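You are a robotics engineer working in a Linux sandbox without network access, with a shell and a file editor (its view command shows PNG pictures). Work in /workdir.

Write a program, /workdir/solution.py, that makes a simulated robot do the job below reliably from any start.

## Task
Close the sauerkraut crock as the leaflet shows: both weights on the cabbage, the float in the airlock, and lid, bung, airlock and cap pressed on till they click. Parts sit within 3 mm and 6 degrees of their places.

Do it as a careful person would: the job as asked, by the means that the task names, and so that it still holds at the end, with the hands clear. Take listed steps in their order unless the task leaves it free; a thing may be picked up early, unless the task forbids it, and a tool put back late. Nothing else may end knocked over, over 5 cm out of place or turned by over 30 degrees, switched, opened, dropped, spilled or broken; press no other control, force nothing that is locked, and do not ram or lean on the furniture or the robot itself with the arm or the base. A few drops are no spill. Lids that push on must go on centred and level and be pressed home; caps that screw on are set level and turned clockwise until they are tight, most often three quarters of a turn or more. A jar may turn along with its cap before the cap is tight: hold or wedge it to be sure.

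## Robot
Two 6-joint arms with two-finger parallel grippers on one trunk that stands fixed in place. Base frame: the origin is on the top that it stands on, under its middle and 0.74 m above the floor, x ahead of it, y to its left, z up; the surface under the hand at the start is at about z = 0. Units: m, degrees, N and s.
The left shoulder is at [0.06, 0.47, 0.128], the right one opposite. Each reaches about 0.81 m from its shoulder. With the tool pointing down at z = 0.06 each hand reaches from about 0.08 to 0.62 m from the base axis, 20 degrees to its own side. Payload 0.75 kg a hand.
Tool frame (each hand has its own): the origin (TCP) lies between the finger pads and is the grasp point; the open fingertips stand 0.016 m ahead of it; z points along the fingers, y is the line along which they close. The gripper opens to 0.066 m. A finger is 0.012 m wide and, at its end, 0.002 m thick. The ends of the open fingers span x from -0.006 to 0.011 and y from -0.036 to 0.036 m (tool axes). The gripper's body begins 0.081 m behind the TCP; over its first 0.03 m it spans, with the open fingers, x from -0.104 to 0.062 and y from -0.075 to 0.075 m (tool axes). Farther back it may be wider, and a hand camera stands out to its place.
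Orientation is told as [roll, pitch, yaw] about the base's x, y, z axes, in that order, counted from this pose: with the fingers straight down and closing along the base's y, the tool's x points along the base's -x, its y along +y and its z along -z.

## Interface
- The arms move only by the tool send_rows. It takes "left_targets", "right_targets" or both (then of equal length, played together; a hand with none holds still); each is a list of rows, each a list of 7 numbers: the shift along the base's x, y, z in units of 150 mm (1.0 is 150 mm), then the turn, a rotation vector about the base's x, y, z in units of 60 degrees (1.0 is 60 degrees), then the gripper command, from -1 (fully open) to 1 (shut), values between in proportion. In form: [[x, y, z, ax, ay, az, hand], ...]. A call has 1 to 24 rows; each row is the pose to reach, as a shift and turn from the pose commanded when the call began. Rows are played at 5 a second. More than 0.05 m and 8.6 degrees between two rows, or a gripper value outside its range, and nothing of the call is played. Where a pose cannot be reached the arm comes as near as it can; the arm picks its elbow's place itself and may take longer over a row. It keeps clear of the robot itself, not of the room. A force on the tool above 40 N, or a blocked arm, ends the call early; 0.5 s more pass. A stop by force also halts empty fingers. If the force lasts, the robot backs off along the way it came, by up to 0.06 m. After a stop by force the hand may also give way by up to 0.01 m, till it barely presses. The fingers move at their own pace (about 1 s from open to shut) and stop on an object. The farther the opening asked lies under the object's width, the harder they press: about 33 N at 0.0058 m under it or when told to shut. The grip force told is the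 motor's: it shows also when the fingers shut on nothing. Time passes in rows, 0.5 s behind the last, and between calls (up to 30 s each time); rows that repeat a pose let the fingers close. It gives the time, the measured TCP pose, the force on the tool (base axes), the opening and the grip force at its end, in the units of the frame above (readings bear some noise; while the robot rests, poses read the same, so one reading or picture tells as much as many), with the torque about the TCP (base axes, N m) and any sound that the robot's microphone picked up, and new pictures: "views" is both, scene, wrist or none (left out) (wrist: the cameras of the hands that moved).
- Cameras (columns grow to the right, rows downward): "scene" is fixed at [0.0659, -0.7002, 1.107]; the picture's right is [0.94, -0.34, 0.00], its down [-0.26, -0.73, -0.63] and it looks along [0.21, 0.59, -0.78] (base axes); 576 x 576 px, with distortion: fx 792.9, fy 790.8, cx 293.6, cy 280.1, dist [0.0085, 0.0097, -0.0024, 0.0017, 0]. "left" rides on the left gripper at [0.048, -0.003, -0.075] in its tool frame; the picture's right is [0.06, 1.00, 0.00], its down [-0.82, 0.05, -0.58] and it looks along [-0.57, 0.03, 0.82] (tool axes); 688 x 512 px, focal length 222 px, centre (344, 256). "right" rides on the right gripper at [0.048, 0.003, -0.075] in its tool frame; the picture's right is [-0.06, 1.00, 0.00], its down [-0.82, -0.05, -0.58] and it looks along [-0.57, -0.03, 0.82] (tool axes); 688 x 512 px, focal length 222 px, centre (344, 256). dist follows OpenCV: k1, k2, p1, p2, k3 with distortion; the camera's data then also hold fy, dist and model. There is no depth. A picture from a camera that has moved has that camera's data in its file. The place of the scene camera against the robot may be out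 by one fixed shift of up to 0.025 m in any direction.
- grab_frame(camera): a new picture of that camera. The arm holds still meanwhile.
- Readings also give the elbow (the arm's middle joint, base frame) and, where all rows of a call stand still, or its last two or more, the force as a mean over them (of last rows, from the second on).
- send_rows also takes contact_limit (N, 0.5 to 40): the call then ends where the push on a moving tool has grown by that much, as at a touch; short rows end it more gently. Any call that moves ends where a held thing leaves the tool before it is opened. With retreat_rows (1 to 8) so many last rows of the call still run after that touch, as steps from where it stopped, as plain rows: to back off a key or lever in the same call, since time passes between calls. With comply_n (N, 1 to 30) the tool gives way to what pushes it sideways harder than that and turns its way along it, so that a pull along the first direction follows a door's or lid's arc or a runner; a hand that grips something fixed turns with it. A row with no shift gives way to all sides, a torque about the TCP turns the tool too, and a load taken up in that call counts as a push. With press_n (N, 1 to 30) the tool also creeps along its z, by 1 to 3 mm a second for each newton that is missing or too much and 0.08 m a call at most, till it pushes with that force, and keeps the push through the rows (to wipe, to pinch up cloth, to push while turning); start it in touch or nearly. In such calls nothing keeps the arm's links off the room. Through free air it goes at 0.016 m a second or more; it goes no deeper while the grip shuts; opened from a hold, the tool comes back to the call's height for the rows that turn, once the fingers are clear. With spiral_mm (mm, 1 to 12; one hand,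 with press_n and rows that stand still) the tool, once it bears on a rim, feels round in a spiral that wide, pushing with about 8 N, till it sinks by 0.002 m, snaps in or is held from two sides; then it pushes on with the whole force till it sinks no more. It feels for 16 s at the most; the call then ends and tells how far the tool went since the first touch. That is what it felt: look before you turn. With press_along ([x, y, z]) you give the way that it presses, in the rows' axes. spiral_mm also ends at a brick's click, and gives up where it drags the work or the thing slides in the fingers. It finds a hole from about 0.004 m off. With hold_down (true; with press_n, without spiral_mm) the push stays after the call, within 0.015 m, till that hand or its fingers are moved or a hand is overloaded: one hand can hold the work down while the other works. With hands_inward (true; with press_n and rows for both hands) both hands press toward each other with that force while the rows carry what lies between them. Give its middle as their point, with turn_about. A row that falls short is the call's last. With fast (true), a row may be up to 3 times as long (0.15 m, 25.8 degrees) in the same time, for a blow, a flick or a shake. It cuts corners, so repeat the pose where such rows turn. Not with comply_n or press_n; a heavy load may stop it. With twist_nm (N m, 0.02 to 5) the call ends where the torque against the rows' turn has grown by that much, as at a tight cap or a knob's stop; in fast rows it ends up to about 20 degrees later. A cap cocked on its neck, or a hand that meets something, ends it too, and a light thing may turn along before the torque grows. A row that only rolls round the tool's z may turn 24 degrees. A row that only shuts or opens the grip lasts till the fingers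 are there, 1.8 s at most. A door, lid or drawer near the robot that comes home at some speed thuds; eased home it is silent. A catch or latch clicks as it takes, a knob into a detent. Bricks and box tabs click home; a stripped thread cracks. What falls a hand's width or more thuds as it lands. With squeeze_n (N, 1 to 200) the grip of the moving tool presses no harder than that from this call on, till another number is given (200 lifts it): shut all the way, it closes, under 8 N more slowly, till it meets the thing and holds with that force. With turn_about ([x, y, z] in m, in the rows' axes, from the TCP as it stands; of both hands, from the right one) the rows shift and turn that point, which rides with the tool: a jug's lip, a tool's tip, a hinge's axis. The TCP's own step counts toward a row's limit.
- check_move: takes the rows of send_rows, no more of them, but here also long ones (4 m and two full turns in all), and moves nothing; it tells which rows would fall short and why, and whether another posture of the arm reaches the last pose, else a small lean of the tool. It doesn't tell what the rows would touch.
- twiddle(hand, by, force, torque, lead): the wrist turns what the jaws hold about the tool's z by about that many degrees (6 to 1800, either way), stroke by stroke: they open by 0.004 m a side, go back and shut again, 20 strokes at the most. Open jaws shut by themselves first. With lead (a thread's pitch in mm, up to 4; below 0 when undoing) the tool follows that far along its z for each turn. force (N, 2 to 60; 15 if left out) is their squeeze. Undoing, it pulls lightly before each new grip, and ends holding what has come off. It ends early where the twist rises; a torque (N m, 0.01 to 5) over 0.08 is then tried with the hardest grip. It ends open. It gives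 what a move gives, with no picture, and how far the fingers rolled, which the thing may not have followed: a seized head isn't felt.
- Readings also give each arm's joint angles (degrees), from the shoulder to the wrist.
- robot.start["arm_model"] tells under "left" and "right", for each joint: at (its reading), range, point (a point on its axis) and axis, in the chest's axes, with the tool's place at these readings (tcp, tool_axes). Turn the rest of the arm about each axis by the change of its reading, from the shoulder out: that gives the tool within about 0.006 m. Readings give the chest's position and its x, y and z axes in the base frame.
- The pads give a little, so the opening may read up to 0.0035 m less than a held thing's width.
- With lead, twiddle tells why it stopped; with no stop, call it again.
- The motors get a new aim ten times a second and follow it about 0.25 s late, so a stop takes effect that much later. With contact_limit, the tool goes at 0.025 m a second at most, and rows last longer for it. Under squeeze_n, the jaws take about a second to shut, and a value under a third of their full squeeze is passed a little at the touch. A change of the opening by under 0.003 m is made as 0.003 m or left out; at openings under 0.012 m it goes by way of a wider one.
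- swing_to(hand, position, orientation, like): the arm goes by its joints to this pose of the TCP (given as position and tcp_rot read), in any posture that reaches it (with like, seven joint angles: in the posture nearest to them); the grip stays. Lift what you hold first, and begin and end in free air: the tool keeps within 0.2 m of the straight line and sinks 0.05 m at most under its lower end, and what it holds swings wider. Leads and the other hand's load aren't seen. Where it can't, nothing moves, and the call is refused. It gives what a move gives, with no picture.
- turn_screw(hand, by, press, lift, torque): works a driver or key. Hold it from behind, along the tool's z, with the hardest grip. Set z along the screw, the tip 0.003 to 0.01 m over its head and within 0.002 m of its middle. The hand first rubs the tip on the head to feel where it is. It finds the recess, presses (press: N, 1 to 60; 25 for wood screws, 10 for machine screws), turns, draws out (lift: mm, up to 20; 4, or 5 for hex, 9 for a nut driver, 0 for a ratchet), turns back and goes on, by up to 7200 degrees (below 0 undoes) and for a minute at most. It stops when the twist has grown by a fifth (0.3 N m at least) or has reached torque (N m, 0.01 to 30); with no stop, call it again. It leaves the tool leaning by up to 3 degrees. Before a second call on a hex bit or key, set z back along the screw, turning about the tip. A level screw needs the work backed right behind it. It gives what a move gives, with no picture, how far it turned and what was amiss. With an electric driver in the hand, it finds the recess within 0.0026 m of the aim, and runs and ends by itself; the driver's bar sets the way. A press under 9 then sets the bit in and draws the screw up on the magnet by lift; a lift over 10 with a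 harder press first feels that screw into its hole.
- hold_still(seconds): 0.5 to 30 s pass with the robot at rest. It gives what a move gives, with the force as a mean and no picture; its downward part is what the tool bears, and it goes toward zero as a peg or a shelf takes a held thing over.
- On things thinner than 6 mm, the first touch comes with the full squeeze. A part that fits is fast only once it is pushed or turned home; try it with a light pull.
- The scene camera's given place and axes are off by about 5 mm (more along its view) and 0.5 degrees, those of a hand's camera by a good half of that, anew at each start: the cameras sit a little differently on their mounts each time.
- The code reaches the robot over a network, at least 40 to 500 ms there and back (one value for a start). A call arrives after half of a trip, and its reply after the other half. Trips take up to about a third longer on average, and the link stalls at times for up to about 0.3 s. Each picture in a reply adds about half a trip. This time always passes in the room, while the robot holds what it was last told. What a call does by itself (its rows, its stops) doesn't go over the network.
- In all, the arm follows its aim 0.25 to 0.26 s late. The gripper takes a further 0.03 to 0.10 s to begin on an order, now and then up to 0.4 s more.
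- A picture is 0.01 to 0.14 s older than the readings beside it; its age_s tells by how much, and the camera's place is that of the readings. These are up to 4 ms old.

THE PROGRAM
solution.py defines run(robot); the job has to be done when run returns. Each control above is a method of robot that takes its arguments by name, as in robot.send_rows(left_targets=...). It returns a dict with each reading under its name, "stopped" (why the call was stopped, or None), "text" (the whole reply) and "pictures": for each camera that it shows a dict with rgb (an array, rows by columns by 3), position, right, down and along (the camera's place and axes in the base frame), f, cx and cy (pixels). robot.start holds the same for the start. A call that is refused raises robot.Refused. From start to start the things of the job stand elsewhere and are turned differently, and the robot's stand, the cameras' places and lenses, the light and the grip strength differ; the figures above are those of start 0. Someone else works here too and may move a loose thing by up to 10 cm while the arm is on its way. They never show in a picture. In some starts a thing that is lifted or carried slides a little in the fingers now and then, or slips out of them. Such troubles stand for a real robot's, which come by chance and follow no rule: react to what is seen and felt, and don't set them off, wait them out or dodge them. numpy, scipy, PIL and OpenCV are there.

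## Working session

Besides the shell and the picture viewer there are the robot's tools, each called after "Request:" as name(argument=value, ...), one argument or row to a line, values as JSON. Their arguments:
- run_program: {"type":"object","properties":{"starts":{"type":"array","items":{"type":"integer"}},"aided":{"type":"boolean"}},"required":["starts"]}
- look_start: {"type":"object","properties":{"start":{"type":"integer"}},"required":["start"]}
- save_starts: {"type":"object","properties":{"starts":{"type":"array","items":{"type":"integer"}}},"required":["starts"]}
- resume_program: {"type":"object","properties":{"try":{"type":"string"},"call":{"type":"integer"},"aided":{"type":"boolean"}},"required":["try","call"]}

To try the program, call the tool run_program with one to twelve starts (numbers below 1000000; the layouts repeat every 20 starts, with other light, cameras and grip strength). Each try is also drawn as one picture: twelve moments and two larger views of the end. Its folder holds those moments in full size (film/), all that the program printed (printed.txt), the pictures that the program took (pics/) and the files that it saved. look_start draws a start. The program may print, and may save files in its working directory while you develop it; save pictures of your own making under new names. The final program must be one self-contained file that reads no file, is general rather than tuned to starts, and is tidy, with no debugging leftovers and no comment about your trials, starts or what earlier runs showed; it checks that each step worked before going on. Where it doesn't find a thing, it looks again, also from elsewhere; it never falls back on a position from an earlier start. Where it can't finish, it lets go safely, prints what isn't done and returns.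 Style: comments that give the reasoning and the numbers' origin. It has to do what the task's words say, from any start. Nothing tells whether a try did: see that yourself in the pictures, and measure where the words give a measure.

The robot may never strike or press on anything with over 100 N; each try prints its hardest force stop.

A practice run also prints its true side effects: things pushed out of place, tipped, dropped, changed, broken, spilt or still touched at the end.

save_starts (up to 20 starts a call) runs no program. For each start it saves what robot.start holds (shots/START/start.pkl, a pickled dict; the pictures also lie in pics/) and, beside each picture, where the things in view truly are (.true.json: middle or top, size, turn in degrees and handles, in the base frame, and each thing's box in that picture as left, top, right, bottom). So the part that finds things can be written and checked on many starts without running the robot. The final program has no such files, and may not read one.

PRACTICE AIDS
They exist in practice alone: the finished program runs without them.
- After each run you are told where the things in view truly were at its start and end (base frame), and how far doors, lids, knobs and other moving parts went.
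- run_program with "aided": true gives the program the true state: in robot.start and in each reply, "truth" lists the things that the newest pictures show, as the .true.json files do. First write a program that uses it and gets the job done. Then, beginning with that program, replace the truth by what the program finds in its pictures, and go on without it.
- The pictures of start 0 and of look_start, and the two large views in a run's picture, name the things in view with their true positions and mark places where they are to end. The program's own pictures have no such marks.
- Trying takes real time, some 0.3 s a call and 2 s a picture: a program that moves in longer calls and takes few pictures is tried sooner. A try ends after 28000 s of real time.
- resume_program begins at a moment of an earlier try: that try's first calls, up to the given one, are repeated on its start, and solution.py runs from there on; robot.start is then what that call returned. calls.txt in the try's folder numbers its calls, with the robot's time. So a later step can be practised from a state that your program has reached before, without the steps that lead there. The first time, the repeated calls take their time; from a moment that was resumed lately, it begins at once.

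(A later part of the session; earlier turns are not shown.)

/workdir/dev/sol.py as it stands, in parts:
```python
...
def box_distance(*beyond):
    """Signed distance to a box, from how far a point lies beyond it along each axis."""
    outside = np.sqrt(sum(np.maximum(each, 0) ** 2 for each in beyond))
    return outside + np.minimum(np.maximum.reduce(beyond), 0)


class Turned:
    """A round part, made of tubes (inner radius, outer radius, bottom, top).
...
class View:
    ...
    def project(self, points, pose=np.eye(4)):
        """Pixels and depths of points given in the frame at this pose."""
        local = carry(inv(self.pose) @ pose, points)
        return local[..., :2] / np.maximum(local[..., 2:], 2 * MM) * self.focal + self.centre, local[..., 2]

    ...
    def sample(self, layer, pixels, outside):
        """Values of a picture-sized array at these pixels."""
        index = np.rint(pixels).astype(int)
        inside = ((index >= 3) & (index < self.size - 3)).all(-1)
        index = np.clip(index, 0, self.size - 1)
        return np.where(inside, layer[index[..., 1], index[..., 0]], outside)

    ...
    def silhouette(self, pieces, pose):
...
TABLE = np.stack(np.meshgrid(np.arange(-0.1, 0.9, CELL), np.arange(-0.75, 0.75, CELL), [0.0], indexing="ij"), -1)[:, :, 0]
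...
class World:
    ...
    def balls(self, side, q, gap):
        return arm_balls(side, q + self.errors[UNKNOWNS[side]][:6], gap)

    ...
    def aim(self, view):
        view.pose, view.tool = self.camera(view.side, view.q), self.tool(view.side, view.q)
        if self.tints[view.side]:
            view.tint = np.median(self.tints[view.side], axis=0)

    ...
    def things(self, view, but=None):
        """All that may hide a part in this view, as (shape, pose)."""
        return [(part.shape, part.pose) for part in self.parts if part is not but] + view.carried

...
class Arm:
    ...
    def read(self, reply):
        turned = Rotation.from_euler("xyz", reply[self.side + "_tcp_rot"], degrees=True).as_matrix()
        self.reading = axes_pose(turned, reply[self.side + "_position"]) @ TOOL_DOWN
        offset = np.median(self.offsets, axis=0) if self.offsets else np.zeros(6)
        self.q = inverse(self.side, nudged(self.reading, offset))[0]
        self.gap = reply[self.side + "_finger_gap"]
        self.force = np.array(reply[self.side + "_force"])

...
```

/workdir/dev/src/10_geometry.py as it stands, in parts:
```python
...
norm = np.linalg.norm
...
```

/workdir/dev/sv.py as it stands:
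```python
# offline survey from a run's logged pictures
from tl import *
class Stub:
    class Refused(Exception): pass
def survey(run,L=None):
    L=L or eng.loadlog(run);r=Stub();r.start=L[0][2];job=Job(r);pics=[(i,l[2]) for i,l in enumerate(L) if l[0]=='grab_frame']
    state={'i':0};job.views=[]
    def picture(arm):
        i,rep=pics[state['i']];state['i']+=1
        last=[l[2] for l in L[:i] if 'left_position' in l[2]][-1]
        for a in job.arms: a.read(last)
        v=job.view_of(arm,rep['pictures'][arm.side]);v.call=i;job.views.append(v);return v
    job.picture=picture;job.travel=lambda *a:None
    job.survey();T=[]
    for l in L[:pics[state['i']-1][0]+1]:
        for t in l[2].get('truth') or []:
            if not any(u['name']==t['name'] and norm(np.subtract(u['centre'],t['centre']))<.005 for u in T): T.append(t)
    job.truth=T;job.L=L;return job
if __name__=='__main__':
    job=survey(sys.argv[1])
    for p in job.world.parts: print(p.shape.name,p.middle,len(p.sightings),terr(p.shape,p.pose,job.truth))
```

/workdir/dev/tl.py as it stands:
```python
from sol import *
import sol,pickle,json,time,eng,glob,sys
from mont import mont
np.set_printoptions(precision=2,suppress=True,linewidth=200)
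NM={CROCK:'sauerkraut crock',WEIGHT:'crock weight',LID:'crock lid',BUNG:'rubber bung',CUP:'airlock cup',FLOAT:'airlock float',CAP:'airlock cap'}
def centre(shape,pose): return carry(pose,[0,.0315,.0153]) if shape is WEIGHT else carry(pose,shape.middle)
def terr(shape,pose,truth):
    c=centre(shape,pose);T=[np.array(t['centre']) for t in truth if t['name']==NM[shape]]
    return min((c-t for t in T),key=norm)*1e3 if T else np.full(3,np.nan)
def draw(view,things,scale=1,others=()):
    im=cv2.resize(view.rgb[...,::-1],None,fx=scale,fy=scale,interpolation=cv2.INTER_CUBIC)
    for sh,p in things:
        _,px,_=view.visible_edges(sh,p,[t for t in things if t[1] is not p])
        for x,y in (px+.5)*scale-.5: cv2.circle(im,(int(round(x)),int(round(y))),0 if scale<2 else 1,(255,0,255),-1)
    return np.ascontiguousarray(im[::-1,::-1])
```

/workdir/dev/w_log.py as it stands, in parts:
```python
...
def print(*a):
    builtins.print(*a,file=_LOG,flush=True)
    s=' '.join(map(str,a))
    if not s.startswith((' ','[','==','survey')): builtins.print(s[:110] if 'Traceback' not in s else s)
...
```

View /workdir/tmp/m.png

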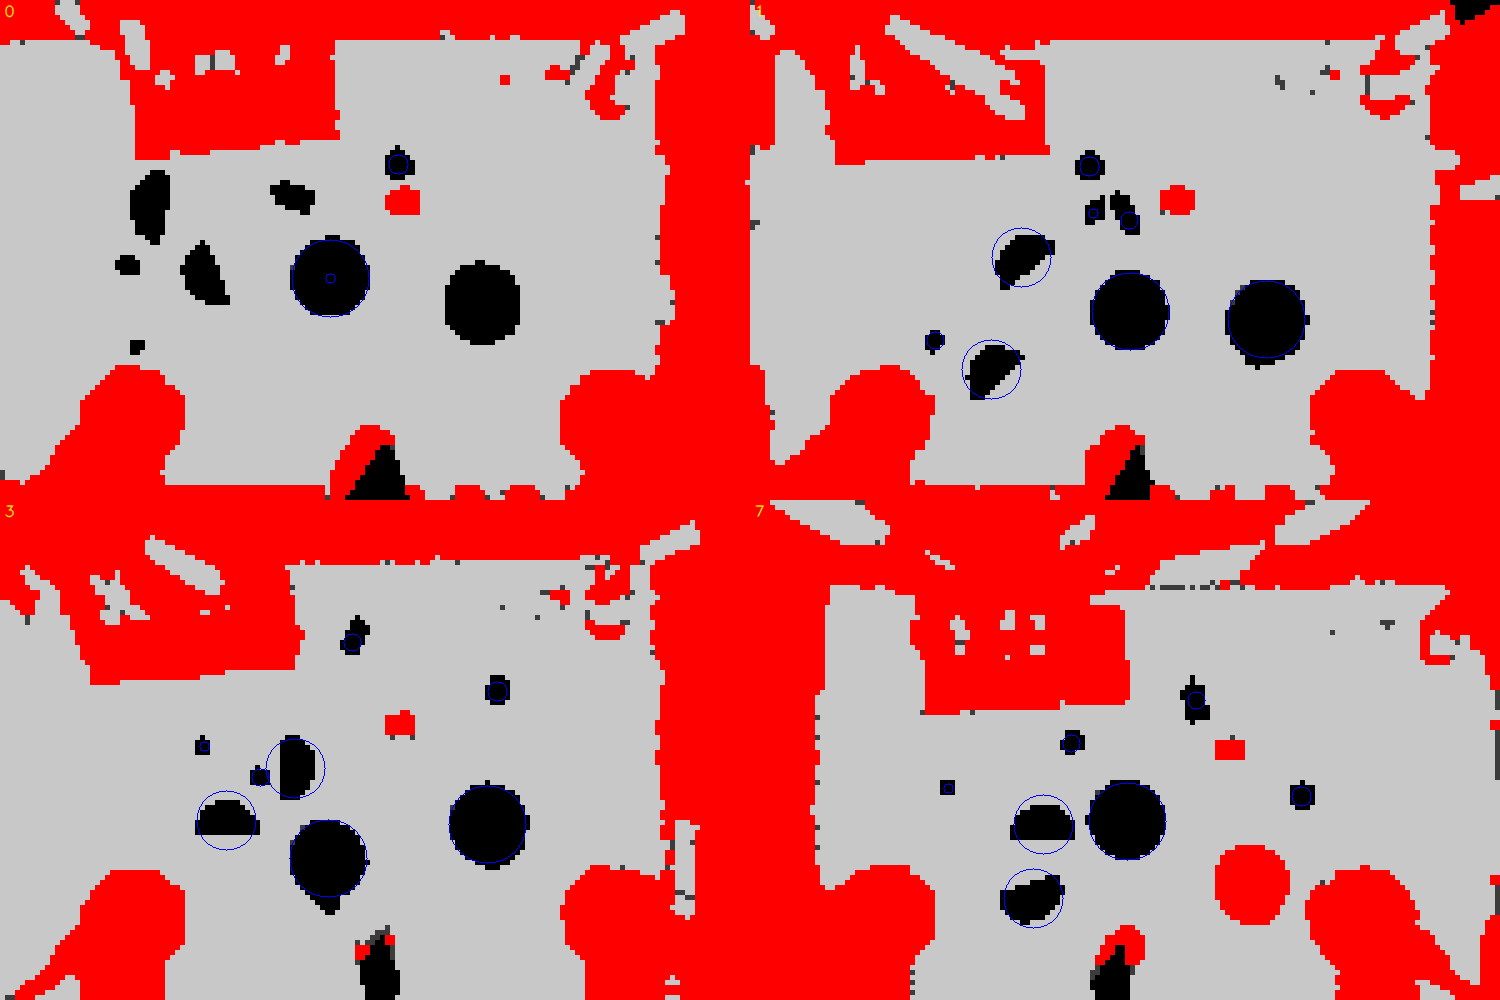

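```bash
cd /workdir/dev; cat > a3.py <<'E'
from sv import *
JAR=Turned('jar','x',[(0,40,0,120)],[],[])
ims=[]
for run in ['019_start0','019_start3','019_start5','019_start6','019_start7','016_start2','016_start4']:
    job=survey(run);w=job.world
    jars=[t for t in job.truth if 'jar' in t['name']];print(run,[(t['name'][:5],t['centre'][:2],t['size']) for t in jars][:2])
    S=[];Tb=[]
    for v in job.views:
        w.aim(v);cov=v.masked.copy()
        for sh,p in w.things(v): cov|=v.silhouette(sh.pieces,p)
        for t in jars:
            if t['name'].startswith('mason'):
                px,d=v.project(np.array(t['centre'])*[1,1,0]+np.mgrid[-.025:.026:.01,-.025:.026:.01,0:1].reshape(3,-1).T);px=px[(d>.05)&~v.sample(cov,px,True)]
                if len(px): S.append(v.shades[tuple(np.rint(px).astype(int).T[::-1])]-v.tint)
        pts=TABLE[w.room>.03][::7];px,d=v.project(pts);px=px[(d>.05)&~v.sample(cov,px,True)];Tb.append(v.shades[tuple(np.rint(px).astype(int).T[::-1])]-v.tint)
    np.set_printoptions(precision=3)
    if S: print('  jar  ',*np.percentile(np.vstack(S),[5,25,50,75,95],axis=0).T)
    print('  table',*np.percentile(np.vstack(Tb),[5,25,50,75,95],axis=0).T)
    # closest approach
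    best=1
    for n,kw,rep in job.L:
        if n=='send_rows':
            for a in job.arms:
                a.read(rep);c,r=w.balls(a.side,a.q,a.gap)
                for t in jars: best=min(best,(box_distance(norm((c-t['centre'])[:,:2],axis=1)-.045,c[:,2]-2*t['centre'][2])-r).min())
    print('  closest',round(best,3))
E
python3 a3.py
```

```text
019_start0 [('canni', [0.7, -0.47], [0.092, 0.09, 0.165]), ('mason', [0.7, -0.24], [0.08, 0.076, 0.125])]
  jar   [-0.058 -0.034 -0.019 -0.003  0.01 ] [0.015 0.032 0.042 0.056 0.067] [-0.519 -0.461 -0.393 -0.307 -0.226]
  table [-0.015 -0.006 -0.     0.007  0.021] [-0.038 -0.016  0.     0.014  0.031] [-0.267 -0.083  0.002  0.078  0.172]
  closest 0.235
019_start3 [('mason', [0.65, -0.24], [0.08, 0.076, 0.125]), ('canni', [0.65, -0.47], [0.092, 0.09, 0.165])]
  jar   [-0.067 -0.037 -0.023 -0.009  0.005] [0.013 0.037 0.046 0.058 0.071] [-0.544 -0.441 -0.373 -0.297 -0.161]
  table [-0.015 -0.006 -0.001  0.004  0.015] [-0.029 -0.014 -0.003  0.013  0.042] [-0.283 -0.084 -0.003  0.074  0.174]
  closest 0.067
019_start5 [('mason', [0.6, -0.29], [0.08, 0.076, 0.125]), ('mason', [0.612, -0.4], [0.08, 0.076, 0.125])]
  jar   [-0.095 -0.044 -0.031 -0.018 -0.003] [-0.002  0.021  0.029  0.044  0.062] [-0.468 -0.396 -0.326 -0.267 -0.192]
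  table [-0.023 -0.01  -0.     0.009  0.021] [-0.031 -0.011 -0.     0.01   0.028] [-0.307 -0.086  0.006  0.084  0.2  ]
  closest 0.092
019_start6 [('mason', [0.6, -0.39], [0.08, 0.076, 0.125]), ('mason', [0.612, -0.5], [0.08, 0.076, 0.125])]
  jar   [-0.091 -0.046 -0.034 -0.017  0.007] [-0.007  0.011  0.02   0.032  0.049] [-0.467 -0.344 -0.279 -0.217 -0.112]
  table [-0.021 -0.011 -0.003  0.006  0.019] [-0.035 -0.016 -0.004  0.007  0.022] [-0.239 -0.055  0.026  0.106  0.208]
  closest 0.171
019_start7 [('mason', [0.6, -0.39], [0.08, 0.076, 0.125]), ('mason', [0.612, -0.5], [0.08, 0.076, 0.125])]
  jar   [-0.078 -0.033 -0.022 -0.01   0.013] [0.002 0.022 0.031 0.042 0.057] [-0.543 -0.402 -0.287 -0.221 -0.12 ]
  table [-0.027 -0.008 -0.002  0.005  0.022] [-0.044 -0.019 -0.004  0.012  0.033] [-0.288 -0.077  0.004  0.087  0.193]
  closest 0.239
016_start2 [('canni', [0.7, -0.52], [0.092, 0.09, 0.165]), ('mason', [0.7, -0.29], [0.08, 0.076, 0.125])]
  jar   [-0.077 -0.04  -0.025 -0.007  0.008] [0.001 0.021 0.03  0.042 0.056] [-0.576 -0.453 -0.382 -0.3   -0.197]
  table [-0.022 -0.01  -0.002  0.008  0.022] [-0.04  -0.016 -0.002  0.01   0.024] [-0.256 -0.091 -0.007  0.073  0.2  ]
  closest 0.088
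016_start4 [('mason', [0.65, -0.34], [0.08, 0.076, 0.125]), ('canni', [0.65, -0.57], [0.092, 0.09, 0.165])]
  jar   [-0.082 -0.039 -0.024 -0.005  0.013] [0.002 0.02  0.034 0.049 0.063] [-0.505 -0.423 -0.348 -0.286 -0.213]
  table [-0.02  -0.01  -0.002  0.008  0.023] [-0.036 -0.015 -0.002  0.01   0.028] [-0.269 -0.075  0.008  0.092  0.196]
  closest 0.1
```

```bash
cd /workdir/dev; ls; wc -l src/*.py; cat build.sh; cat src/00* 2>/dev/null; cat src/10_geometry.py src/20_shapes.py
```

```text
a1.py
a2.py
a3.py
build.sh
c1.py
c2.py
c3.py
d1.py
d2.py
d3.py
d4.py
e1.py
e2.py
ed.py
eng.py
f1.py
f2.py
h1.py
hh.py
j1.py
j2.py
j3.py
j4.py
k1.py
k2.py
k3.py
k4.py
k5.py
k6.py
k7.py
k8.py
kin.py
kin0.py
lf.py
lg.sh
mont.py
ov.py
p1.py
plot.py
replay.py
rp2.py
s1.py
s2.py
sn.py
sol.py
src
src_v1
src_v2
sv.py
t1.py
t2.py
t3.py
tl.py
w_e3.py
w_e4.py
w_e5.py
w_e6.py
w_log.py
wt.py
xlib.py
xlib2.py
z1.py
z2.py
  199 src/10_geometry.py
  177 src/20_shapes.py
  256 src/30_vision.py
  259 src/40_world.py
  170 src/50_arm.py
  160 src/60_plan.py
  488 src/70_job.py
 1709 total
#!/bin/bash
cd /workdir/dev; cat src/*.py > sol.py
if [ "$1" = final ]; then cp sol.py ../solution.py; elif [ -n "$1" ]; then cat sol.py "$@" > ../solution.py; fi
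import copy
import itertools
from collections import Counter, namedtuple

import cv2
import numpy as np
from scipy import ndimage
from scipy.optimize import lsq_linear
from scipy.spatial.transform import Rotation

# ---------------------------------------------------------------------------
# Poses: 4x4 matrices, in metres and radians.  Most helpers take whole arrays.
# ---------------------------------------------------------------------------
MM = 0.001
DEG = np.pi / 180
X, Y, Z = np.eye(3)
inv = np.linalg.inv
norm = np.linalg.norm


def shift(offset):
    offset = np.asarray(offset, float)
    pose = np.broadcast_to(np.eye(4), offset.shape[:-1] + (4, 4)).copy()
    pose[..., :3, 3] = offset
    return pose


def turn(axis, angle):
    """Rotation about the x, y or z axis (0, 1, 2)."""
    angle = np.asarray(angle, float)
    pose = shift(np.zeros(angle.shape + (3,)))
    i, j = (axis + 1) % 3, (axis + 2) % 3
    pose[..., i, i] = pose[..., j, j] = np.cos(angle)
    pose[..., j, i] = np.sin(angle)
    pose[..., i, j] = -np.sin(angle)
    return pose


def from_twist(twist):
    """Pose from six numbers: a shift and a rotation vector."""
    pose = shift(twist[..., :3])
    pose[..., :3, :3] = Rotation.from_rotvec(twist[..., 3:]).as_matrix()
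    return pose


def to_twist(pose):
    return np.concatenate([pose[..., :3, 3], Rotation.from_matrix(pose[..., :3, :3]).as_rotvec()], -1)


def between(start, end):
    """Shift and turn from one pose to another, both along the base's axes."""
    step = shift(end[..., :3, 3] - start[..., :3, 3])
    step[..., :3, :3] = end[..., :3, :3] @ np.swapaxes(start[..., :3, :3], -1, -2)
    return to_twist(step)


def nudged(pose, twist):
    """The pose shifted and turned about its own origin, along the base's axes."""
    result = shift(pose[..., :3, 3] + twist[..., :3])
    result[..., :3, :3] = Rotation.from_rotvec(twist[..., 3:]).as_matrix() @ pose[..., :3, :3]
    return result


def carry(pose, points):
    return np.asarray(points) @ np.swapaxes(pose[..., :3, :3], -1, -2) + (
        pose[..., None, :3, 3] if pose.ndim > 2 else pose[:3, 3])


def raised(pose, height):
    return shift(Z * height) @ pose


def axes_pose(axes, position):
    """Pose from rounded axes (columns), made square again."""
    u, _, vt = np.linalg.svd(axes)
    pose = shift(position)
    pose[:3, :3] = u @ vt
    return pose


def lean_of(pose):
    """Angle between a pose's z axis and the vertical."""
    return np.arccos(np.clip(pose[..., 2, 2], -1, 1))


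def wrapped(angle):
    return (angle + np.pi) % (2 * np.pi) - np.pi


# ---------------------------------------------------------------------------
# The arms.  Link lengths are those of robot.start["arm_model"] turned back to
# zero readings, where the arm points straight up.  Here q holds the six moving
# joints, with signs chosen so that both arms obey the same formulas.
# ---------------------------------------------------------------------------
SIDES = ("left", "right")
SHOULDER = {"left": np.array([0.06, 0.47, 0.128]), "right": np.array([0.06, -0.47, 0.128])}
UPPER_ARM = np.array([0.0595, 0.0, 0.3])
FOREARM = 0.3
HAND_LENGTH = 0.1998
FULL_REACH = norm(UPPER_ARM) + FOREARM
# The joint ranges less a few degrees for sag and zero errors; the wrist's pitch
# also stays off 0, where the two roll joints line up.
Q_LOW = np.array([-168, -60, 5, -168, 14, -168]) * DEG
Q_HIGH = np.array([168, 68, 170, 168, 122, 168]) * DEG
TOOL_DOWN = turn(1, np.pi)
# The hand cameras in the tool frame, as the interface gives them (right, down, along).
CAMERA_MOUNT = {
    "left": axes_pose([[0.0601, -0.8166, -0.574], [0.9982, 0.0492, 0.0345], [0, -0.575, 0.8181]],
                      [0.0476, -0.0029, -0.0751]),
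    "right": axes_pose([[-0.0601, -0.8166, -0.574], [0.9982, -0.0492, -0.0345], [0, -0.575, 0.8181]],
                       [0.0476, 0.0029, -0.0751])}


def links(side, q):
    """The frame after each of the six joints."""
    q = np.moveaxis(np.asarray(q), -1, 0)
    frames = [shift(SHOULDER[side]) @ turn(2, q[0])]
    frames.append(frames[-1] @ turn(1, q[1]))
    frames.append(frames[-1] @ shift(UPPER_ARM) @ turn(1, q[2]))
    frames.append(frames[-1] @ shift(Z * FOREARM) @ turn(2, q[3]))
    frames.append(frames[-1] @ turn(1, q[4]))
    frames.append(frames[-1] @ turn(2, q[5]))
    return frames


def forward(side, q):
    return links(side, q)[-1] @ shift(Z * HAND_LENGTH)


def jacobian(side, q, point):
    """Shift of a point on the hand, and the hand's turn, for each joint (..., 6, 6)."""
    columns = []
    for frame, k in zip(links(side, q), (2, 1, 1, 2, 1, 2)):
        axis = frame[..., :3, k]
        columns.append(np.concatenate([np.cross(axis, point - frame[..., :3, 3]), axis], -1))
    return np.stack(columns, -1)


def inverse(side, tool, longest=FULL_REACH):
    """Elbow-up joint angles for tool poses, and how far the wrist is from the shoulder.

    Where that is more than the longest span allowed, the wrist stops short."""
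    wrist = tool[..., :3, 3] - HAND_LENGTH * tool[..., :3, 2] - SHOULDER[side]
    span = norm(wrist, axis=-1)
    upper, bend, used = norm(UPPER_ARM), np.arctan2(UPPER_ARM[0], UPPER_ARM[2]), np.minimum(span, longest)
    at_shoulder = np.arccos(np.clip((upper**2 + used**2 - FOREARM**2) / (2 * upper * used), -1, 1))
    at_elbow = np.arccos(np.clip((upper**2 + FOREARM**2 - used**2) / (2 * upper * FOREARM), -1, 1))
    waist = np.arctan2(wrist[..., 1], wrist[..., 0])
    shoulder = np.arccos(wrist[..., 2] / span) - at_shoulder - bend
    elbow = np.pi - at_elbow + bend
    rest = turn(1, -shoulder - elbow) @ turn(2, -waist) @ tool
    return np.stack([waist, shoulder, elbow, np.arctan2(rest[..., 1, 2], rest[..., 0, 2]), lean_of(rest),
                     np.arctan2(rest[..., 2, 1], -rest[..., 2, 0])], -1), span


def aimed(position, heading, lean):
    """Tool pose with level jaws; it leans towards the heading, with the camera on the low side."""
    return shift(position) @ turn(2, heading) @ turn(1, -np.asarray(lean)) @ TOOL_DOWN


# The fingers, measured in the hand cameras' pictures.  Their ends are 11 mm wide
# and toe in, so they bear on a thing just behind the tips, a little off the TCP.
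FINGER_TIP = 0.0162
FINGER_MIDDLE = np.array([0.0037, -0.001, 0.0])
OPEN_GAP = 0.066


def on_fingers(points, gap):
    """Points given as (x, outwards from the pad, z, ...), placed on both fingers."""
    both = []
    for sign in (-1, 1):
        placed = np.array(points, float)
        placed[:, 1] = sign * (placed[:, 1] + gap / 2) + FINGER_MIDDLE[1]
        both.append(placed)
    return both


def hand_balls(gap):
    """Balls (x, y, z, radius) that fill the hand, in the tool frame; the first four are the tips."""
    tips = on_fingers([(0.0005, 0.002, 0.0137, 0.0025), (0.007, 0.002, 0.0137, 0.0025)], gap)
    fingers = on_fingers([(-0.002, 0.005, 0.002, 0.005), (0.008, 0.005, 0.002, 0.005),
                          (-0.005, 0.009, -0.014, 0.008), (0.009, 0.009, -0.014, 0.008),
                          (-0.01, 0.014, -0.035, 0.011), (0.013, 0.014, -0.035, 0.011),
                          (-0.016, 0.017, -0.06, 0.015), (0.018, 0.017, -0.06, 0.015)], gap)
    rail = [(x, y, -0.097, 0.021) for x in (-0.015, 0.015) for y in (-0.06, -0.03, 0, 0.03, 0.06)]
    cameras = [(0.053, 0, -0.089, 0.014), (-0.052, 0, -0.13, 0.018)]
    cameras += [(-0.084, y, -0.122, 0.025) for y in (-0.008, 0.008)]
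    wrist = [(0, 0, -0.135, 0.032), (0, 0, -0.17, 0.036), (0, 0, -0.205, 0.042)]
    return np.vstack(tips + fingers + [rail, cameras, wrist])


def arm_balls(side, q, gap):
    """Centres and radii of the balls that fill the hand, the forearm and the elbow."""
    frames = links(side, q)
    hand = hand_balls(gap)
    forearm = np.outer(np.linspace(0, 0.25, 6), Z)
    centres = [carry(frames[-1] @ shift(Z * HAND_LENGTH), hand[:, :3]), carry(frames[2], forearm),
               carry(frames[1], [[0, 0, 0.29], [0, 0, 0.2]])]
    return np.concatenate(centres, -2), np.r_[hand[:, 3], 0.055, 0.04, 0.03, 0.03, 0.035, 0.04, 0.05, 0.035]


# ---------------------------------------------------------------------------
# The parts.  All sizes are in mm, measured by fitting these models to
# hand-camera pictures.  A part's frame has z up as it sits on the crock, with
# the origin under its axis.
# ---------------------------------------------------------------------------
def arc(radius, height, start=0.0, end=2 * np.pi):
    """Points along a level circle, and the step from each to the next."""
    count = int((end - start) / (2 * np.pi) * (24 + 900 * radius))
    step = (end - start) / count
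    angle = start + (np.arange(count) + 0.5) * step
    points = np.c_[radius * np.cos(angle), radius * np.sin(angle), np.full(count, height)]
    return points, np.cross(Z, points) * step


def segment(start, end):
    """Points about 3 mm apart along a line, and the step from each to the next."""
    start, end = np.asarray(start, float), np.asarray(end, float)
    count = 2 + int(norm(end - start) / (3 * MM))
    step = (end - start) / count
    return start + (np.arange(count)[:, None] + 0.5) * step, np.tile(step, (count, 1))


def joined(curves):
    return tuple(np.vstack(each) for each in zip(*curves))


def box_distance(*beyond):
    """Signed distance to a box, from how far a point lies beyond it along each axis."""
    outside = np.sqrt(sum(np.maximum(each, 0) ** 2 for each in beyond))
    return outside + np.minimum(np.maximum.reduce(beyond), 0)


class Turned:
    """A round part, made of tubes (inner radius, outer radius, bottom, top).

    rings are its circular edges (radius, height), barrels the walls whose
    outline shows (radius, bottom, top)."""
    round = True

    def __init__(self, name, colour, tubes, rings, barrels):
        self.name, self.colour = name, colour
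        self.tubes = np.array(tubes, float) * MM
        self.rings = [arc(radius * MM, height * MM) for radius, height in rings]
        self.barrels = np.array(barrels, float) * MM
        self.pieces = [np.vstack([arc(outer, low)[0], arc(outer, high)[0]]) for _, outer, low, high in self.tubes]
        self.radius, self.height = self.tubes[:, 1].max(), self.tubes[:, 3].max()
        self.middle = Z * self.height / 2

    def edges(self, eye):
        curves = list(self.rings)
        for radius, low, high in self.barrels:
            spread = np.arccos(min(1.0, radius / max(norm(eye[:2]), MM)))
            for angle in np.arctan2(eye[1], eye[0]) + np.array([-spread, spread]):
                foot = radius * np.array([np.cos(angle), np.sin(angle), 0])
                curves.append(segment(foot + Z * low, foot + Z * high))
        return joined(curves)

    def distance(self, points):
        r, z = np.hypot(points[..., 0], points[..., 1]), points[..., 2]
        return np.minimum.reduce([
            box_distance(np.maximum(r - outer, inner - r) if inner else r - outer, np.maximum(z - high, low - z))
            for inner, outer, low, high in self.tubes])

    def topped(self, other, height):
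        """This shape with another one fast on its axis, at this height."""
        both = copy.copy(self)
        both.tubes = np.vstack([self.tubes, other.tubes + [0, 0, height, height]])
        both.barrels = np.vstack([self.barrels, other.barrels + [0, height, height]])
        both.rings = self.rings + [(points + Z * height, steps) for points, steps in other.rings]
        both.pieces = self.pieces + [piece + Z * height for piece in other.pieces]
        both.height = height + other.height
        both.middle = Z * both.height / 2
        return both


class HalfDisc:
    """A weight: half a disc on the +y side of its frame, with a bar along x to hold it by."""
    name, colour, round = "weight", "clay", False
    radius, flat, thickness, taper, height = 61.8 * MM, 1.5 * MM, 15 * MM, 1.2 * MM, 31 * MM
    bar_length, bar_width, bar_y = 46 * MM, 12 * MM, 26.3 * MM
    middle = np.array([0, bar_y, thickness / 2])

    def __init__(self):
        curves = []
        for inset, height in ((self.taper, 0), (0, self.thickness)):
            radius, flat = self.radius - inset, self.flat + inset
            cut = np.arcsin(flat / radius)
            curves += [arc(radius, height, cut, np.pi - cut), segment([-radius, flat, height], [radius, flat, height])]
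        self.points, self.steps = joined(curves)
        bar = itertools.product(np.array([-0.5, 0.5]) * self.bar_length,
                                np.array([-0.5, 0.5]) * self.bar_width + self.bar_y, (self.thickness, self.height))
        self.pieces = [self.points, np.array(list(bar))]

    def edges(self, eye):
        """The disc's outline only: soft shadows blur the bar's edges and those between two faces."""
        outwards = np.cross(self.steps, Z) / norm(self.steps, axis=1, keepdims=True) - Z * self.taper / self.thickness
        wall_shows = ((eye - self.points) * outwards).sum(1) > 0
        face_shows = (eye[2] > self.points[:, 2]) == (self.points[:, 2] > 0)
        return self.points[wall_shows != face_shows], self.steps[wall_shows != face_shows]

    def distance(self, points):
        x, y, z = np.moveaxis(points, -1, 0)
        inset = self.taper * np.clip(1 - z / self.thickness, 0, 1)
        disc = box_distance(np.hypot(x, y) - self.radius + inset, self.flat + inset - y, np.maximum(z - self.thickness, -z))
        bar = box_distance(abs(x) - self.bar_length / 2, abs(y - self.bar_y) - self.bar_width / 2,
                           np.maximum(z - self.height, -z))
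        return np.minimum(disc, bar)


class Fingers:
    """The straight edges of the open fingers, in the tool frame."""
    round = False
    LINES = [(-0.0027, 0.0003, 0.012), (-0.02, 0.0051, -0.035),
             (0.0098, 0.0022, 0.012), (0.0153, 0.0143, -0.015),
             (-0.001, 0.0, FINGER_TIP), (0.0085, 0.0, FINGER_TIP)]

    def __init__(self, gap):
        self.curves = joined([segment(*ends) for finger in on_fingers(self.LINES, gap)
                              for ends in finger.reshape(-1, 2, 3)])

    def edges(self, eye):
        return self.curves


RIM, CABBAGE = 135 * MM, 98 * MM
CROCK = Turned("crock", "green", tubes=[(64, 78, 124.6, 135), (64, 74, 8, 130), (0, 74, 8, 98), (0, 71, 0, 20)],
               rings=[(78, 135.1), (63.9, 135.1), (78, 124.6), (64, 98), (74.1, 112.8), (74.1, 108.2), (74.1, 8)],
               barrels=[(74.1, 25, 100)])
WEIGHT = HalfDisc()
LID = Turned("lid", "wood", tubes=[(14, 78, 8, 20), (14, 23, 10, 36), (14, 63, 0, 18)],
             rings=[(78, 20.1), (78, 8), (23, 36), (14, 36.1), (23, 20.1)], barrels=[(23, 22, 35)])
BUNG = Turned("bung", "black", tubes=[(6, 18, 14, 26), (6, 12.5, 0, 24)],
              rings=[(17.5, 25.8), (17.9, 14.2), (6, 26), (12.2, 0.3)], barrels=[(17.9, 15, 25)])
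CUP = Turned("airlock", "pale", tubes=[(15.7, 18.5, 22, 77), (0, 18.5, 22, 25), (0, 4.7, 0, 24)],
             rings=[(18.3, 77), (18.3, 22), (3.2, 0.2)], barrels=[(18.3, 24, 75), (4.7, 5, 20)])
FLOAT = Turned("float", "amber", tubes=[(0, 11.4, 0, 35.8)],
               rings=[(11.3, 35.7), (11.3, 0.3)], barrels=[(11.4, 2, 34)])
CAP = Turned("cap", "red", tubes=[(0, 21.8, 0, 15.8)],
             rings=[(21.7, 15.7), (21.8, 0.4)], barrels=[(21.8, 2, 14)])
LOOSE = (WEIGHT, LID, BUNG, CUP, FLOAT, CAP)


def resting(shape, tipped):
    """The part on the table, its middle over the origin, tipped about y by this angle."""
    pose = turn(1, tipped) @ shift(-shape.middle)
    return raised(pose, -carry(pose, np.vstack(shape.pieces))[:, 2].min())


# How each part can lie.  The first way is the usual one; the others follow a fall.
UPRIGHT, LYING, UPSIDE_DOWN = 0.0, np.pi / 2, np.pi
RESTS = {shape: [resting(shape, angle) for angle in angles] for shape, angles in {
    CROCK: [UPRIGHT], WEIGHT: [UPRIGHT], LID: [UPRIGHT], BUNG: [UPRIGHT, UPSIDE_DOWN, LYING],
    CUP: [LYING, UPSIDE_DOWN], FLOAT: [UPRIGHT, LYING], CAP: [UPRIGHT]}.items()}


def lies(pose):
    return abs(pose[2, 2]) < 0.7


def upturned(pose):
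    return pose[2, 2] < -0.7


def yaw_of(pose):
    """The way that a lying part's axis points, or else its x axis."""
    return np.arctan2(*pose[1::-1, 2 if lies(pose) else 0])


def levelled(shape, pose, rests):
    """The nearest of these ways of resting, slid and turned on its floor to where the pose is."""
    middle = carry(pose, shape.middle)
    rest = min(rests, key=lambda rest: abs(lean_of(rest) - lean_of(pose))
               + 10 * abs(carry(rest, shape.middle)[2] - middle[2]))
    return (shift(middle * [1, 1, 0]) @ turn(2, yaw_of(pose) - yaw_of(rest))
            @ shift(carry(rest, shape.middle) * [-1, -1, 0]) @ rest)
```

```bash
cd /workdir/dev; cat src/30_vision.py
```

```text
# ---------------------------------------------------------------------------
# Seeing.  Colour proposes a part; its model's edges, fitted to the picture,
# tell whether it is one and where it is, to a fraction of a pixel.
# ---------------------------------------------------------------------------
# Colours as ranges of log(R/G), log(G/B) and log brightness, each less the
# table's, which takes out the camera's colour cast and exposure.
COLOURS = {"table": ((-0.04, 0.045), (-0.055, 0.06), (-0.75, 0.45)),
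           "green": ((-0.25, -0.055), (0.0, 0.5), (-0.7, 1)),
           "wood": ((0.055, 0.17), (0.07, 0.45), (-0.6, 1)),
           "clay": ((0.17, 0.46), (-0.05, 0.42), (-1.6, 0.3)),
           "amber": ((0.05, 0.5), (0.5, 4), (-1.5, 1)),
           "red": ((0.42, 3), (-0.5, 0.45), (-2, 0.5)),
           "black": ((-0.3, 0.1), (-0.5, 0.1), (-4, -0.62)),
           "pale": ((-0.4, -0.04), (-0.6, -0.07), (-0.45, 1.5))}
# The outline of a finger and its carriage, as (x, outwards from the pad, z).
FINGER_HULL = [(-0.002, 0, 0.0165), (0.0098, 0, 0.0165), (0.0155, 0.0145, -0.015), (-0.029, 0.007, -0.06),
               (0.031, 0.006, -0.057), (0.031, 0.027, -0.055), (-0.025, 0.007, -0.082), (-0.025, 0.03, -0.082),
               (0.02, 0.007, -0.074), (0.02, 0.03, -0.074)]

# pose is the best guess; unbiased is what the picture alone says, as sure as its
# information matrix; support is the share of the edge points in sight (seen) that fit.
Fit = namedtuple("Fit", "pose unbiased information support seen")


class View:
    """One picture of a hand camera.  pose is the camera's, by the latest calibration."""

    def __init__(self, side, picture, gap):
        self.side, self.gap = side, gap
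        self.rgb = np.asarray(picture["rgb"])
        self.focal = picture["f"]
        self.centre = np.array([picture["cx"], picture["cy"]]) - 0.5
        self.size = np.array(self.rgb.shape[1::-1])
        self.pose = axes_pose(np.array([picture[key] for key in ("right", "down", "along")]).T, picture["position"])
        self.read_tool = self.pose @ inv(CAMERA_MOUNT[side])
        self.q = inverse(side, self.read_tool)[0]
        self.tool = self.read_tool
        self.image = self.rgb.astype(np.float32)
        self.tint = np.zeros(3, np.float32)
        logs = np.log(cv2.GaussianBlur(self.image, (0, 0), 1.0) + 4)
        self.shades = np.dstack([logs[..., 0] - logs[..., 1], logs[..., 1] - logs[..., 2], logs.mean(2)])
        self.masked = np.zeros(self.rgb.shape[:2], bool)
        self.carried = []  # (shape, pose) of what the hands hold

    def mask_robot(self, centres, radii):
        """Leave out this hand's fingers, and the balls that fill the other arm."""
        mask = self.silhouette(on_fingers(FINGER_HULL, self.gap), self.tool).astype(np.uint8)
        mask[-50:] = 1  # the rail that the fingers run on
        for pixel, depth, radius in zip(*self.project(centres), radii):
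            if depth > 1.5 * radius and norm(pixel - self.centre) < 600:
                cv2.circle(mask, pixel.astype(int), int(1.3 * self.focal * radius / depth), 1, -1)
        self.masked = cv2.dilate(mask, np.ones((7, 7))) > 0

    def project(self, points, pose=np.eye(4)):
        """Pixels and depths of points given in the frame at this pose."""
        local = carry(inv(self.pose) @ pose, points)
        return local[..., :2] / np.maximum(local[..., 2:], 2 * MM) * self.focal + self.centre, local[..., 2]

    def rays(self, pixels):
        flat = (np.asarray(pixels, float) - self.centre) / self.focal
        return np.concatenate([flat, np.ones(flat.shape[:-1] + (1,))], -1) @ self.pose[:3, :3].T

    def on_level(self, pixels, height):
        """Where the rays through these pixels meet a level plane (far off, if they don't)."""
        rays = self.rays(pixels)
        return self.pose[:3, 3] + rays * ((height - self.pose[2, 3]) / np.minimum(rays[..., 2:], -0.02))

    def sample(self, layer, pixels, outside):
        """Values of a picture-sized array at these pixels."""
        index = np.rint(pixels).astype(int)
        inside = ((index >= 3) & (index < self.size - 3)).all(-1)
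        index = np.clip(index, 0, self.size - 1)
        return np.where(inside, layer[index[..., 1], index[..., 0]], outside)

    def coloured(self, colour):
        low, high = np.array(COLOURS[colour]).T + self.tint
        return (cv2.inRange(self.shades, low, high) > 0) & ~self.masked

    def silhouette(self, pieces, pose):
        mask = np.zeros(self.rgb.shape[:2], np.uint8)
        for piece in pieces:
            pixels, depth = self.project(piece, pose)
            if (depth > 0).sum() > 2:
                corners = np.rint(np.clip(pixels[depth > 0], -4000, 4000) * 8).astype(np.int32)
                cv2.fillConvexPoly(mask, cv2.convexHull(corners), 1, shift=3)
        return mask > 0

    def hidden(self, points, things):
        """Which of these points lie behind one of the things, given as (shape, pose)."""
        rays = self.pose[:3, 3] - points
        length = norm(rays, axis=1, keepdims=True)
        steps = np.r_[np.arange(0.7, 10, 1.0), np.arange(10, 330, 3.0)] * MM
        samples = points[:, None] + (rays / length)[:, None] * np.minimum(steps, length)[..., None]
        hidden = np.zeros(len(points), bool)
        for shape, pose in things:
            local = carry(inv(pose), samples)
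            near = (abs(local - shape.middle) < max(shape.radius, shape.height / 2) + 2 * MM).all(-1)
            hidden[np.nonzero(near)[0][shape.distance(local[near]) < -0.35 * MM]] = True
        return hidden

    def visible_edges(self, shape, pose, others):
        """Model points in sight, their pixels and their steps along the edge in pixels."""
        points, steps = shape.edges(carry(inv(pose), self.pose[:3, 3]))
        pixels, depth = self.project(points, pose)
        # The camera is between the fingers, so they never hide what is held between them.
        held = (abs(carry(inv(self.tool) @ pose, points)[:, 1] - FINGER_MIDDLE[1]) < self.gap / 2 + 2 * MM) & (depth < 0.14)
        keep = (depth > 0.02) & (held | ~self.sample(self.masked, pixels, True)) & (abs(pixels - self.centre) < self.centre - 3).all(1)
        if others is not None:
            keep[keep] = ~self.hidden(carry(pose, points[keep]), [(shape, pose), *others])
        along = self.project(points + steps * 0.01, pose)[0] - pixels
        return points[keep], pixels[keep], along[keep] * 100

    def profiles(self, pixels, tangents, reach):
        """Offsets across each edge, half a pixel apart, and the colour contrast at each."""
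        normals = tangents[:, ::-1] * [-1, 1]
        offsets = np.arange(-reach - 3, reach + 3.1, 0.5)
        total = 0
        for along in (-1, 0, 1):
            at = (pixels + along * tangents)[:, None] + offsets[:, None] * normals[:, None]
            total = total + cv2.remap(self.image, at.astype(np.float32), None, cv2.INTER_LINEAR,
                                      borderMode=cv2.BORDER_REPLICATE)
        return offsets, norm(ndimage.gaussian_filter1d(total / 3, 1.2, axis=1, order=1), axis=2) * 2

    def nearest_edges(self, pixels, tangents, reach):
        """Offset to the best edge across each model point, and whether it stands out of the grain."""
        offsets, contrast = self.profiles(pixels, tangents, reach)
        middle = contrast[:, 1:-1]
        peak = (middle >= contrast[:, 2:]) & (middle > contrast[:, :-2]) & (abs(offsets[1:-1]) <= reach)
        merit = np.minimum(middle, 25) * peak * np.exp(-0.5 * (offsets[1:-1] / (0.6 * reach)) ** 2)
        best, rows = merit.argmax(1) + 1, np.arange(len(pixels))
        before, top, after = (contrast[rows, best + k] for k in (-1, 0, 1))
        vertex = 0.25 * (before - after) / np.minimum(before - 2 * top + after, -1e-6)
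        return offsets[best] + np.clip(vertex, -0.5, 0.5), (top > 5) & peak[rows, best - 1]

    def best_slide(self, pixels, tangents, reach):
        """The shift of the whole model that lays it on the most contrast, as offsets across its edges."""
        offsets, contrast = self.profiles(pixels, tangents, reach)
        contrast = ndimage.gaussian_filter1d(np.minimum(contrast, 15), 1.5, axis=1)
        grid = np.arange(-reach, reach + 0.1, 1.0)
        slides = np.stack(np.meshgrid(grid, grid), -1).reshape(-1, 2)
        slides = slides[norm(slides, axis=1) <= reach]
        across = slides @ (tangents[:, ::-1] * [-1, 1]).T
        merit = contrast[np.arange(len(pixels)), np.rint((across - offsets[0]) * 2).astype(int)].mean(1)
        return across[(merit * (1 - 0.15 * (norm(slides, axis=1) / reach) ** 2)).argmax()]


def belief(pose, frame, shifts, turns):
    """Information matrix, in the part's frame, for these spreads along the axes of another frame."""
    local = inv(frame) @ pose
    change = np.kron(np.eye(2), local[:3, :3])
    change[:3, 3:] = np.cross(local[:3, 3], local[:3, :3].T).T
    return change.T @ np.diag(1 / np.r_[np.ones(3) * shifts, np.ones(3) * turns] ** 2) @ change


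VAGUE = belief(np.eye(4), np.eye(4), 0.02, 10 * DEG)


def fit(view, shape, guess, prior, others=(), slide=0):
    """The pose near the guess at which the shape's edges lie on the picture's; None if out of sight.

    slide is how many pixels the guess may be off.  others are the things that may hide the shape."""
    pose = guess
    for reach in ([slide] if slide else []) + [5, 3.5, 2.5, 2]:
        points, pixels, steps = view.visible_edges(shape, pose, others)
        if len(points) < 12:
            return None
        spacing = norm(steps, axis=1) + 1e-9
        tangents = steps / spacing[:, None]
        if slide:
            offsets, found = view.best_slide(pixels, tangents, int(reach)), np.ones(len(points), bool)
            slide, reach = 0, 1000
        else:
            offsets, found = view.nearest_edges(pixels, tangents, reach)
        normals = tangents[:, ::-1] * [-1, 1]
        targets = pixels + offsets[:, None] * normals
        # An edge is placed to about 0.4 px; points under 3 px apart share that error.
        share = np.minimum(spacing / 3, 1)
        for _ in range(3):
            pixels, depth = view.project(points, pose)
            misses = ((pixels - targets) * normals).sum(1)
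            pull = np.c_[normals * view.focal, -(normals * (pixels - view.centre)).sum(1)] / depth[:, None]
            pull = pull @ view.pose[:3, :3].T @ pose[:3, :3]
            rows = np.c_[pull, np.cross(points, pull) * [1, 1, not shape.round]]
            weights = found * share / 0.4**2 / (1 + (misses / (reach / 4)) ** 2)
            information = rows.T @ (rows * weights[:, None])
            gradient = rows.T @ (weights * misses)
            unbiased = pose @ from_twist(-np.linalg.solve(information + VAGUE, gradient))
            pose = pose @ from_twist(-np.linalg.solve(information + prior,
                                                      gradient + prior @ to_twist(inv(guess) @ pose)))
    return Fit(pose, unbiased, information, np.average(found & (abs(misses) < 1), weights=share), share.sum())


def painted(view, shape, pose):
    """Where a part's own colour should show.  For the crock that is the cabbage seen through its mouth."""
    if shape is CROCK:
        mouth, cabbage = (view.silhouette([arc(64 * MM, height)[0]], pose) for height in (RIM, CABBAGE))
        return mouth & cabbage & ~view.masked
    return view.silhouette(shape.pieces, pose) & ~view.masked


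def stem_evidence(view, pose):
    """Pale points less other points where the airlock's stem would stick out, if it lay at this pose."""
    pixels = view.project(np.outer(np.arange(4, 19) * MM, Z), pose)[0]
    covered = cv2.dilate(view.silhouette(CUP.pieces[:1], pose).astype(np.uint8), np.ones((5, 5))) > 0
    free = ~view.sample(covered | view.masked, pixels, True)
    return (2 * view.sample(view.coloured(CUP.colour), pixels, False) - 1)[free].sum()


def overlap(first, second):
    return np.count_nonzero(first & second) / max(np.count_nonzero(first | second), 1)


def on_table(points):
    """Within the arms' reach and ahead of the robot."""
    return (points[..., 0] > -0.02) & (points[..., 0] < 0.85) & (abs(points[..., 1]) < 0.66)


def detect(view, shape, rests, others, slack):
    """The parts of this shape that the picture shows, as (merit, Fit), the best first.

    slack is how far the camera may be from its calibrated pose, as (shift, turn)."""
    mask = view.coloured(shape.colour)
    if shape is CROCK:
        mask |= view.coloured(WEIGHT.colour)  # the weights may cover the cabbage
    mask = cv2.morphologyEx(mask.astype(np.uint8), cv2.MORPH_CLOSE, np.ones((3, 3)))
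    count, labels, stats, centroids = cv2.connectedComponentsWithStats(mask)
    finds = []
    for label in np.flatnonzero(stats[1:, cv2.CC_STAT_AREA] > 50) + 1:
        blob = ndimage.binary_fill_holes(labels == label) if shape in (LID, CUP, BUNG) else labels == label
        tries = []
        for rest in rests:
            height = (RIM + CABBAGE) / 2 if shape is CROCK else carry(rest, shape.middle)[2]
            place = view.on_level(centroids[label], height) * [1, 1, 0]
            if not on_table(place) or norm(place - view.pose[:3, 3]) > 0.62:
                continue
            if not 0.3 < blob.sum() / max(painted(view, shape, shift(place) @ rest).sum(), 1) < 2:
                continue
            yaws = [0] if shape.round and abs(rest[2, 2]) > 0.99 else np.arange(0, 360, 12) * DEG
            poses = shift(place) @ turn(2, yaws) @ rest
            merits = np.array([overlap(blob, painted(view, shape, pose)) for pose in poses])
            # The best turn and its opposite: an outline hardly tells them apart.
            tries += [poses[(merits.argmax() + k) % len(yaws)] for k in {0, len(yaws) // 2}
                      if merits.max() > 0.4]
        results = []
        for guess in tries:
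            prior = belief(guess, shift(carry(guess, shape.middle)), (0.03, 0.03, slack[0]), (slack[1], slack[1], 0.3))
            result = fit(view, shape, guess, prior, others, slide=4 + 0.2 * np.sqrt(blob.sum()))
            if result and result.seen > 12:
                match = overlap(blob, painted(view, shape, result.pose))
                if match > 0.62 and result.support > 0.5:
                    results.append((match + result.support, result))
        if results:
            finds.append(max(results, key=lambda each: each[0]))
    return sorted(finds, key=lambda each: -each[0])
```

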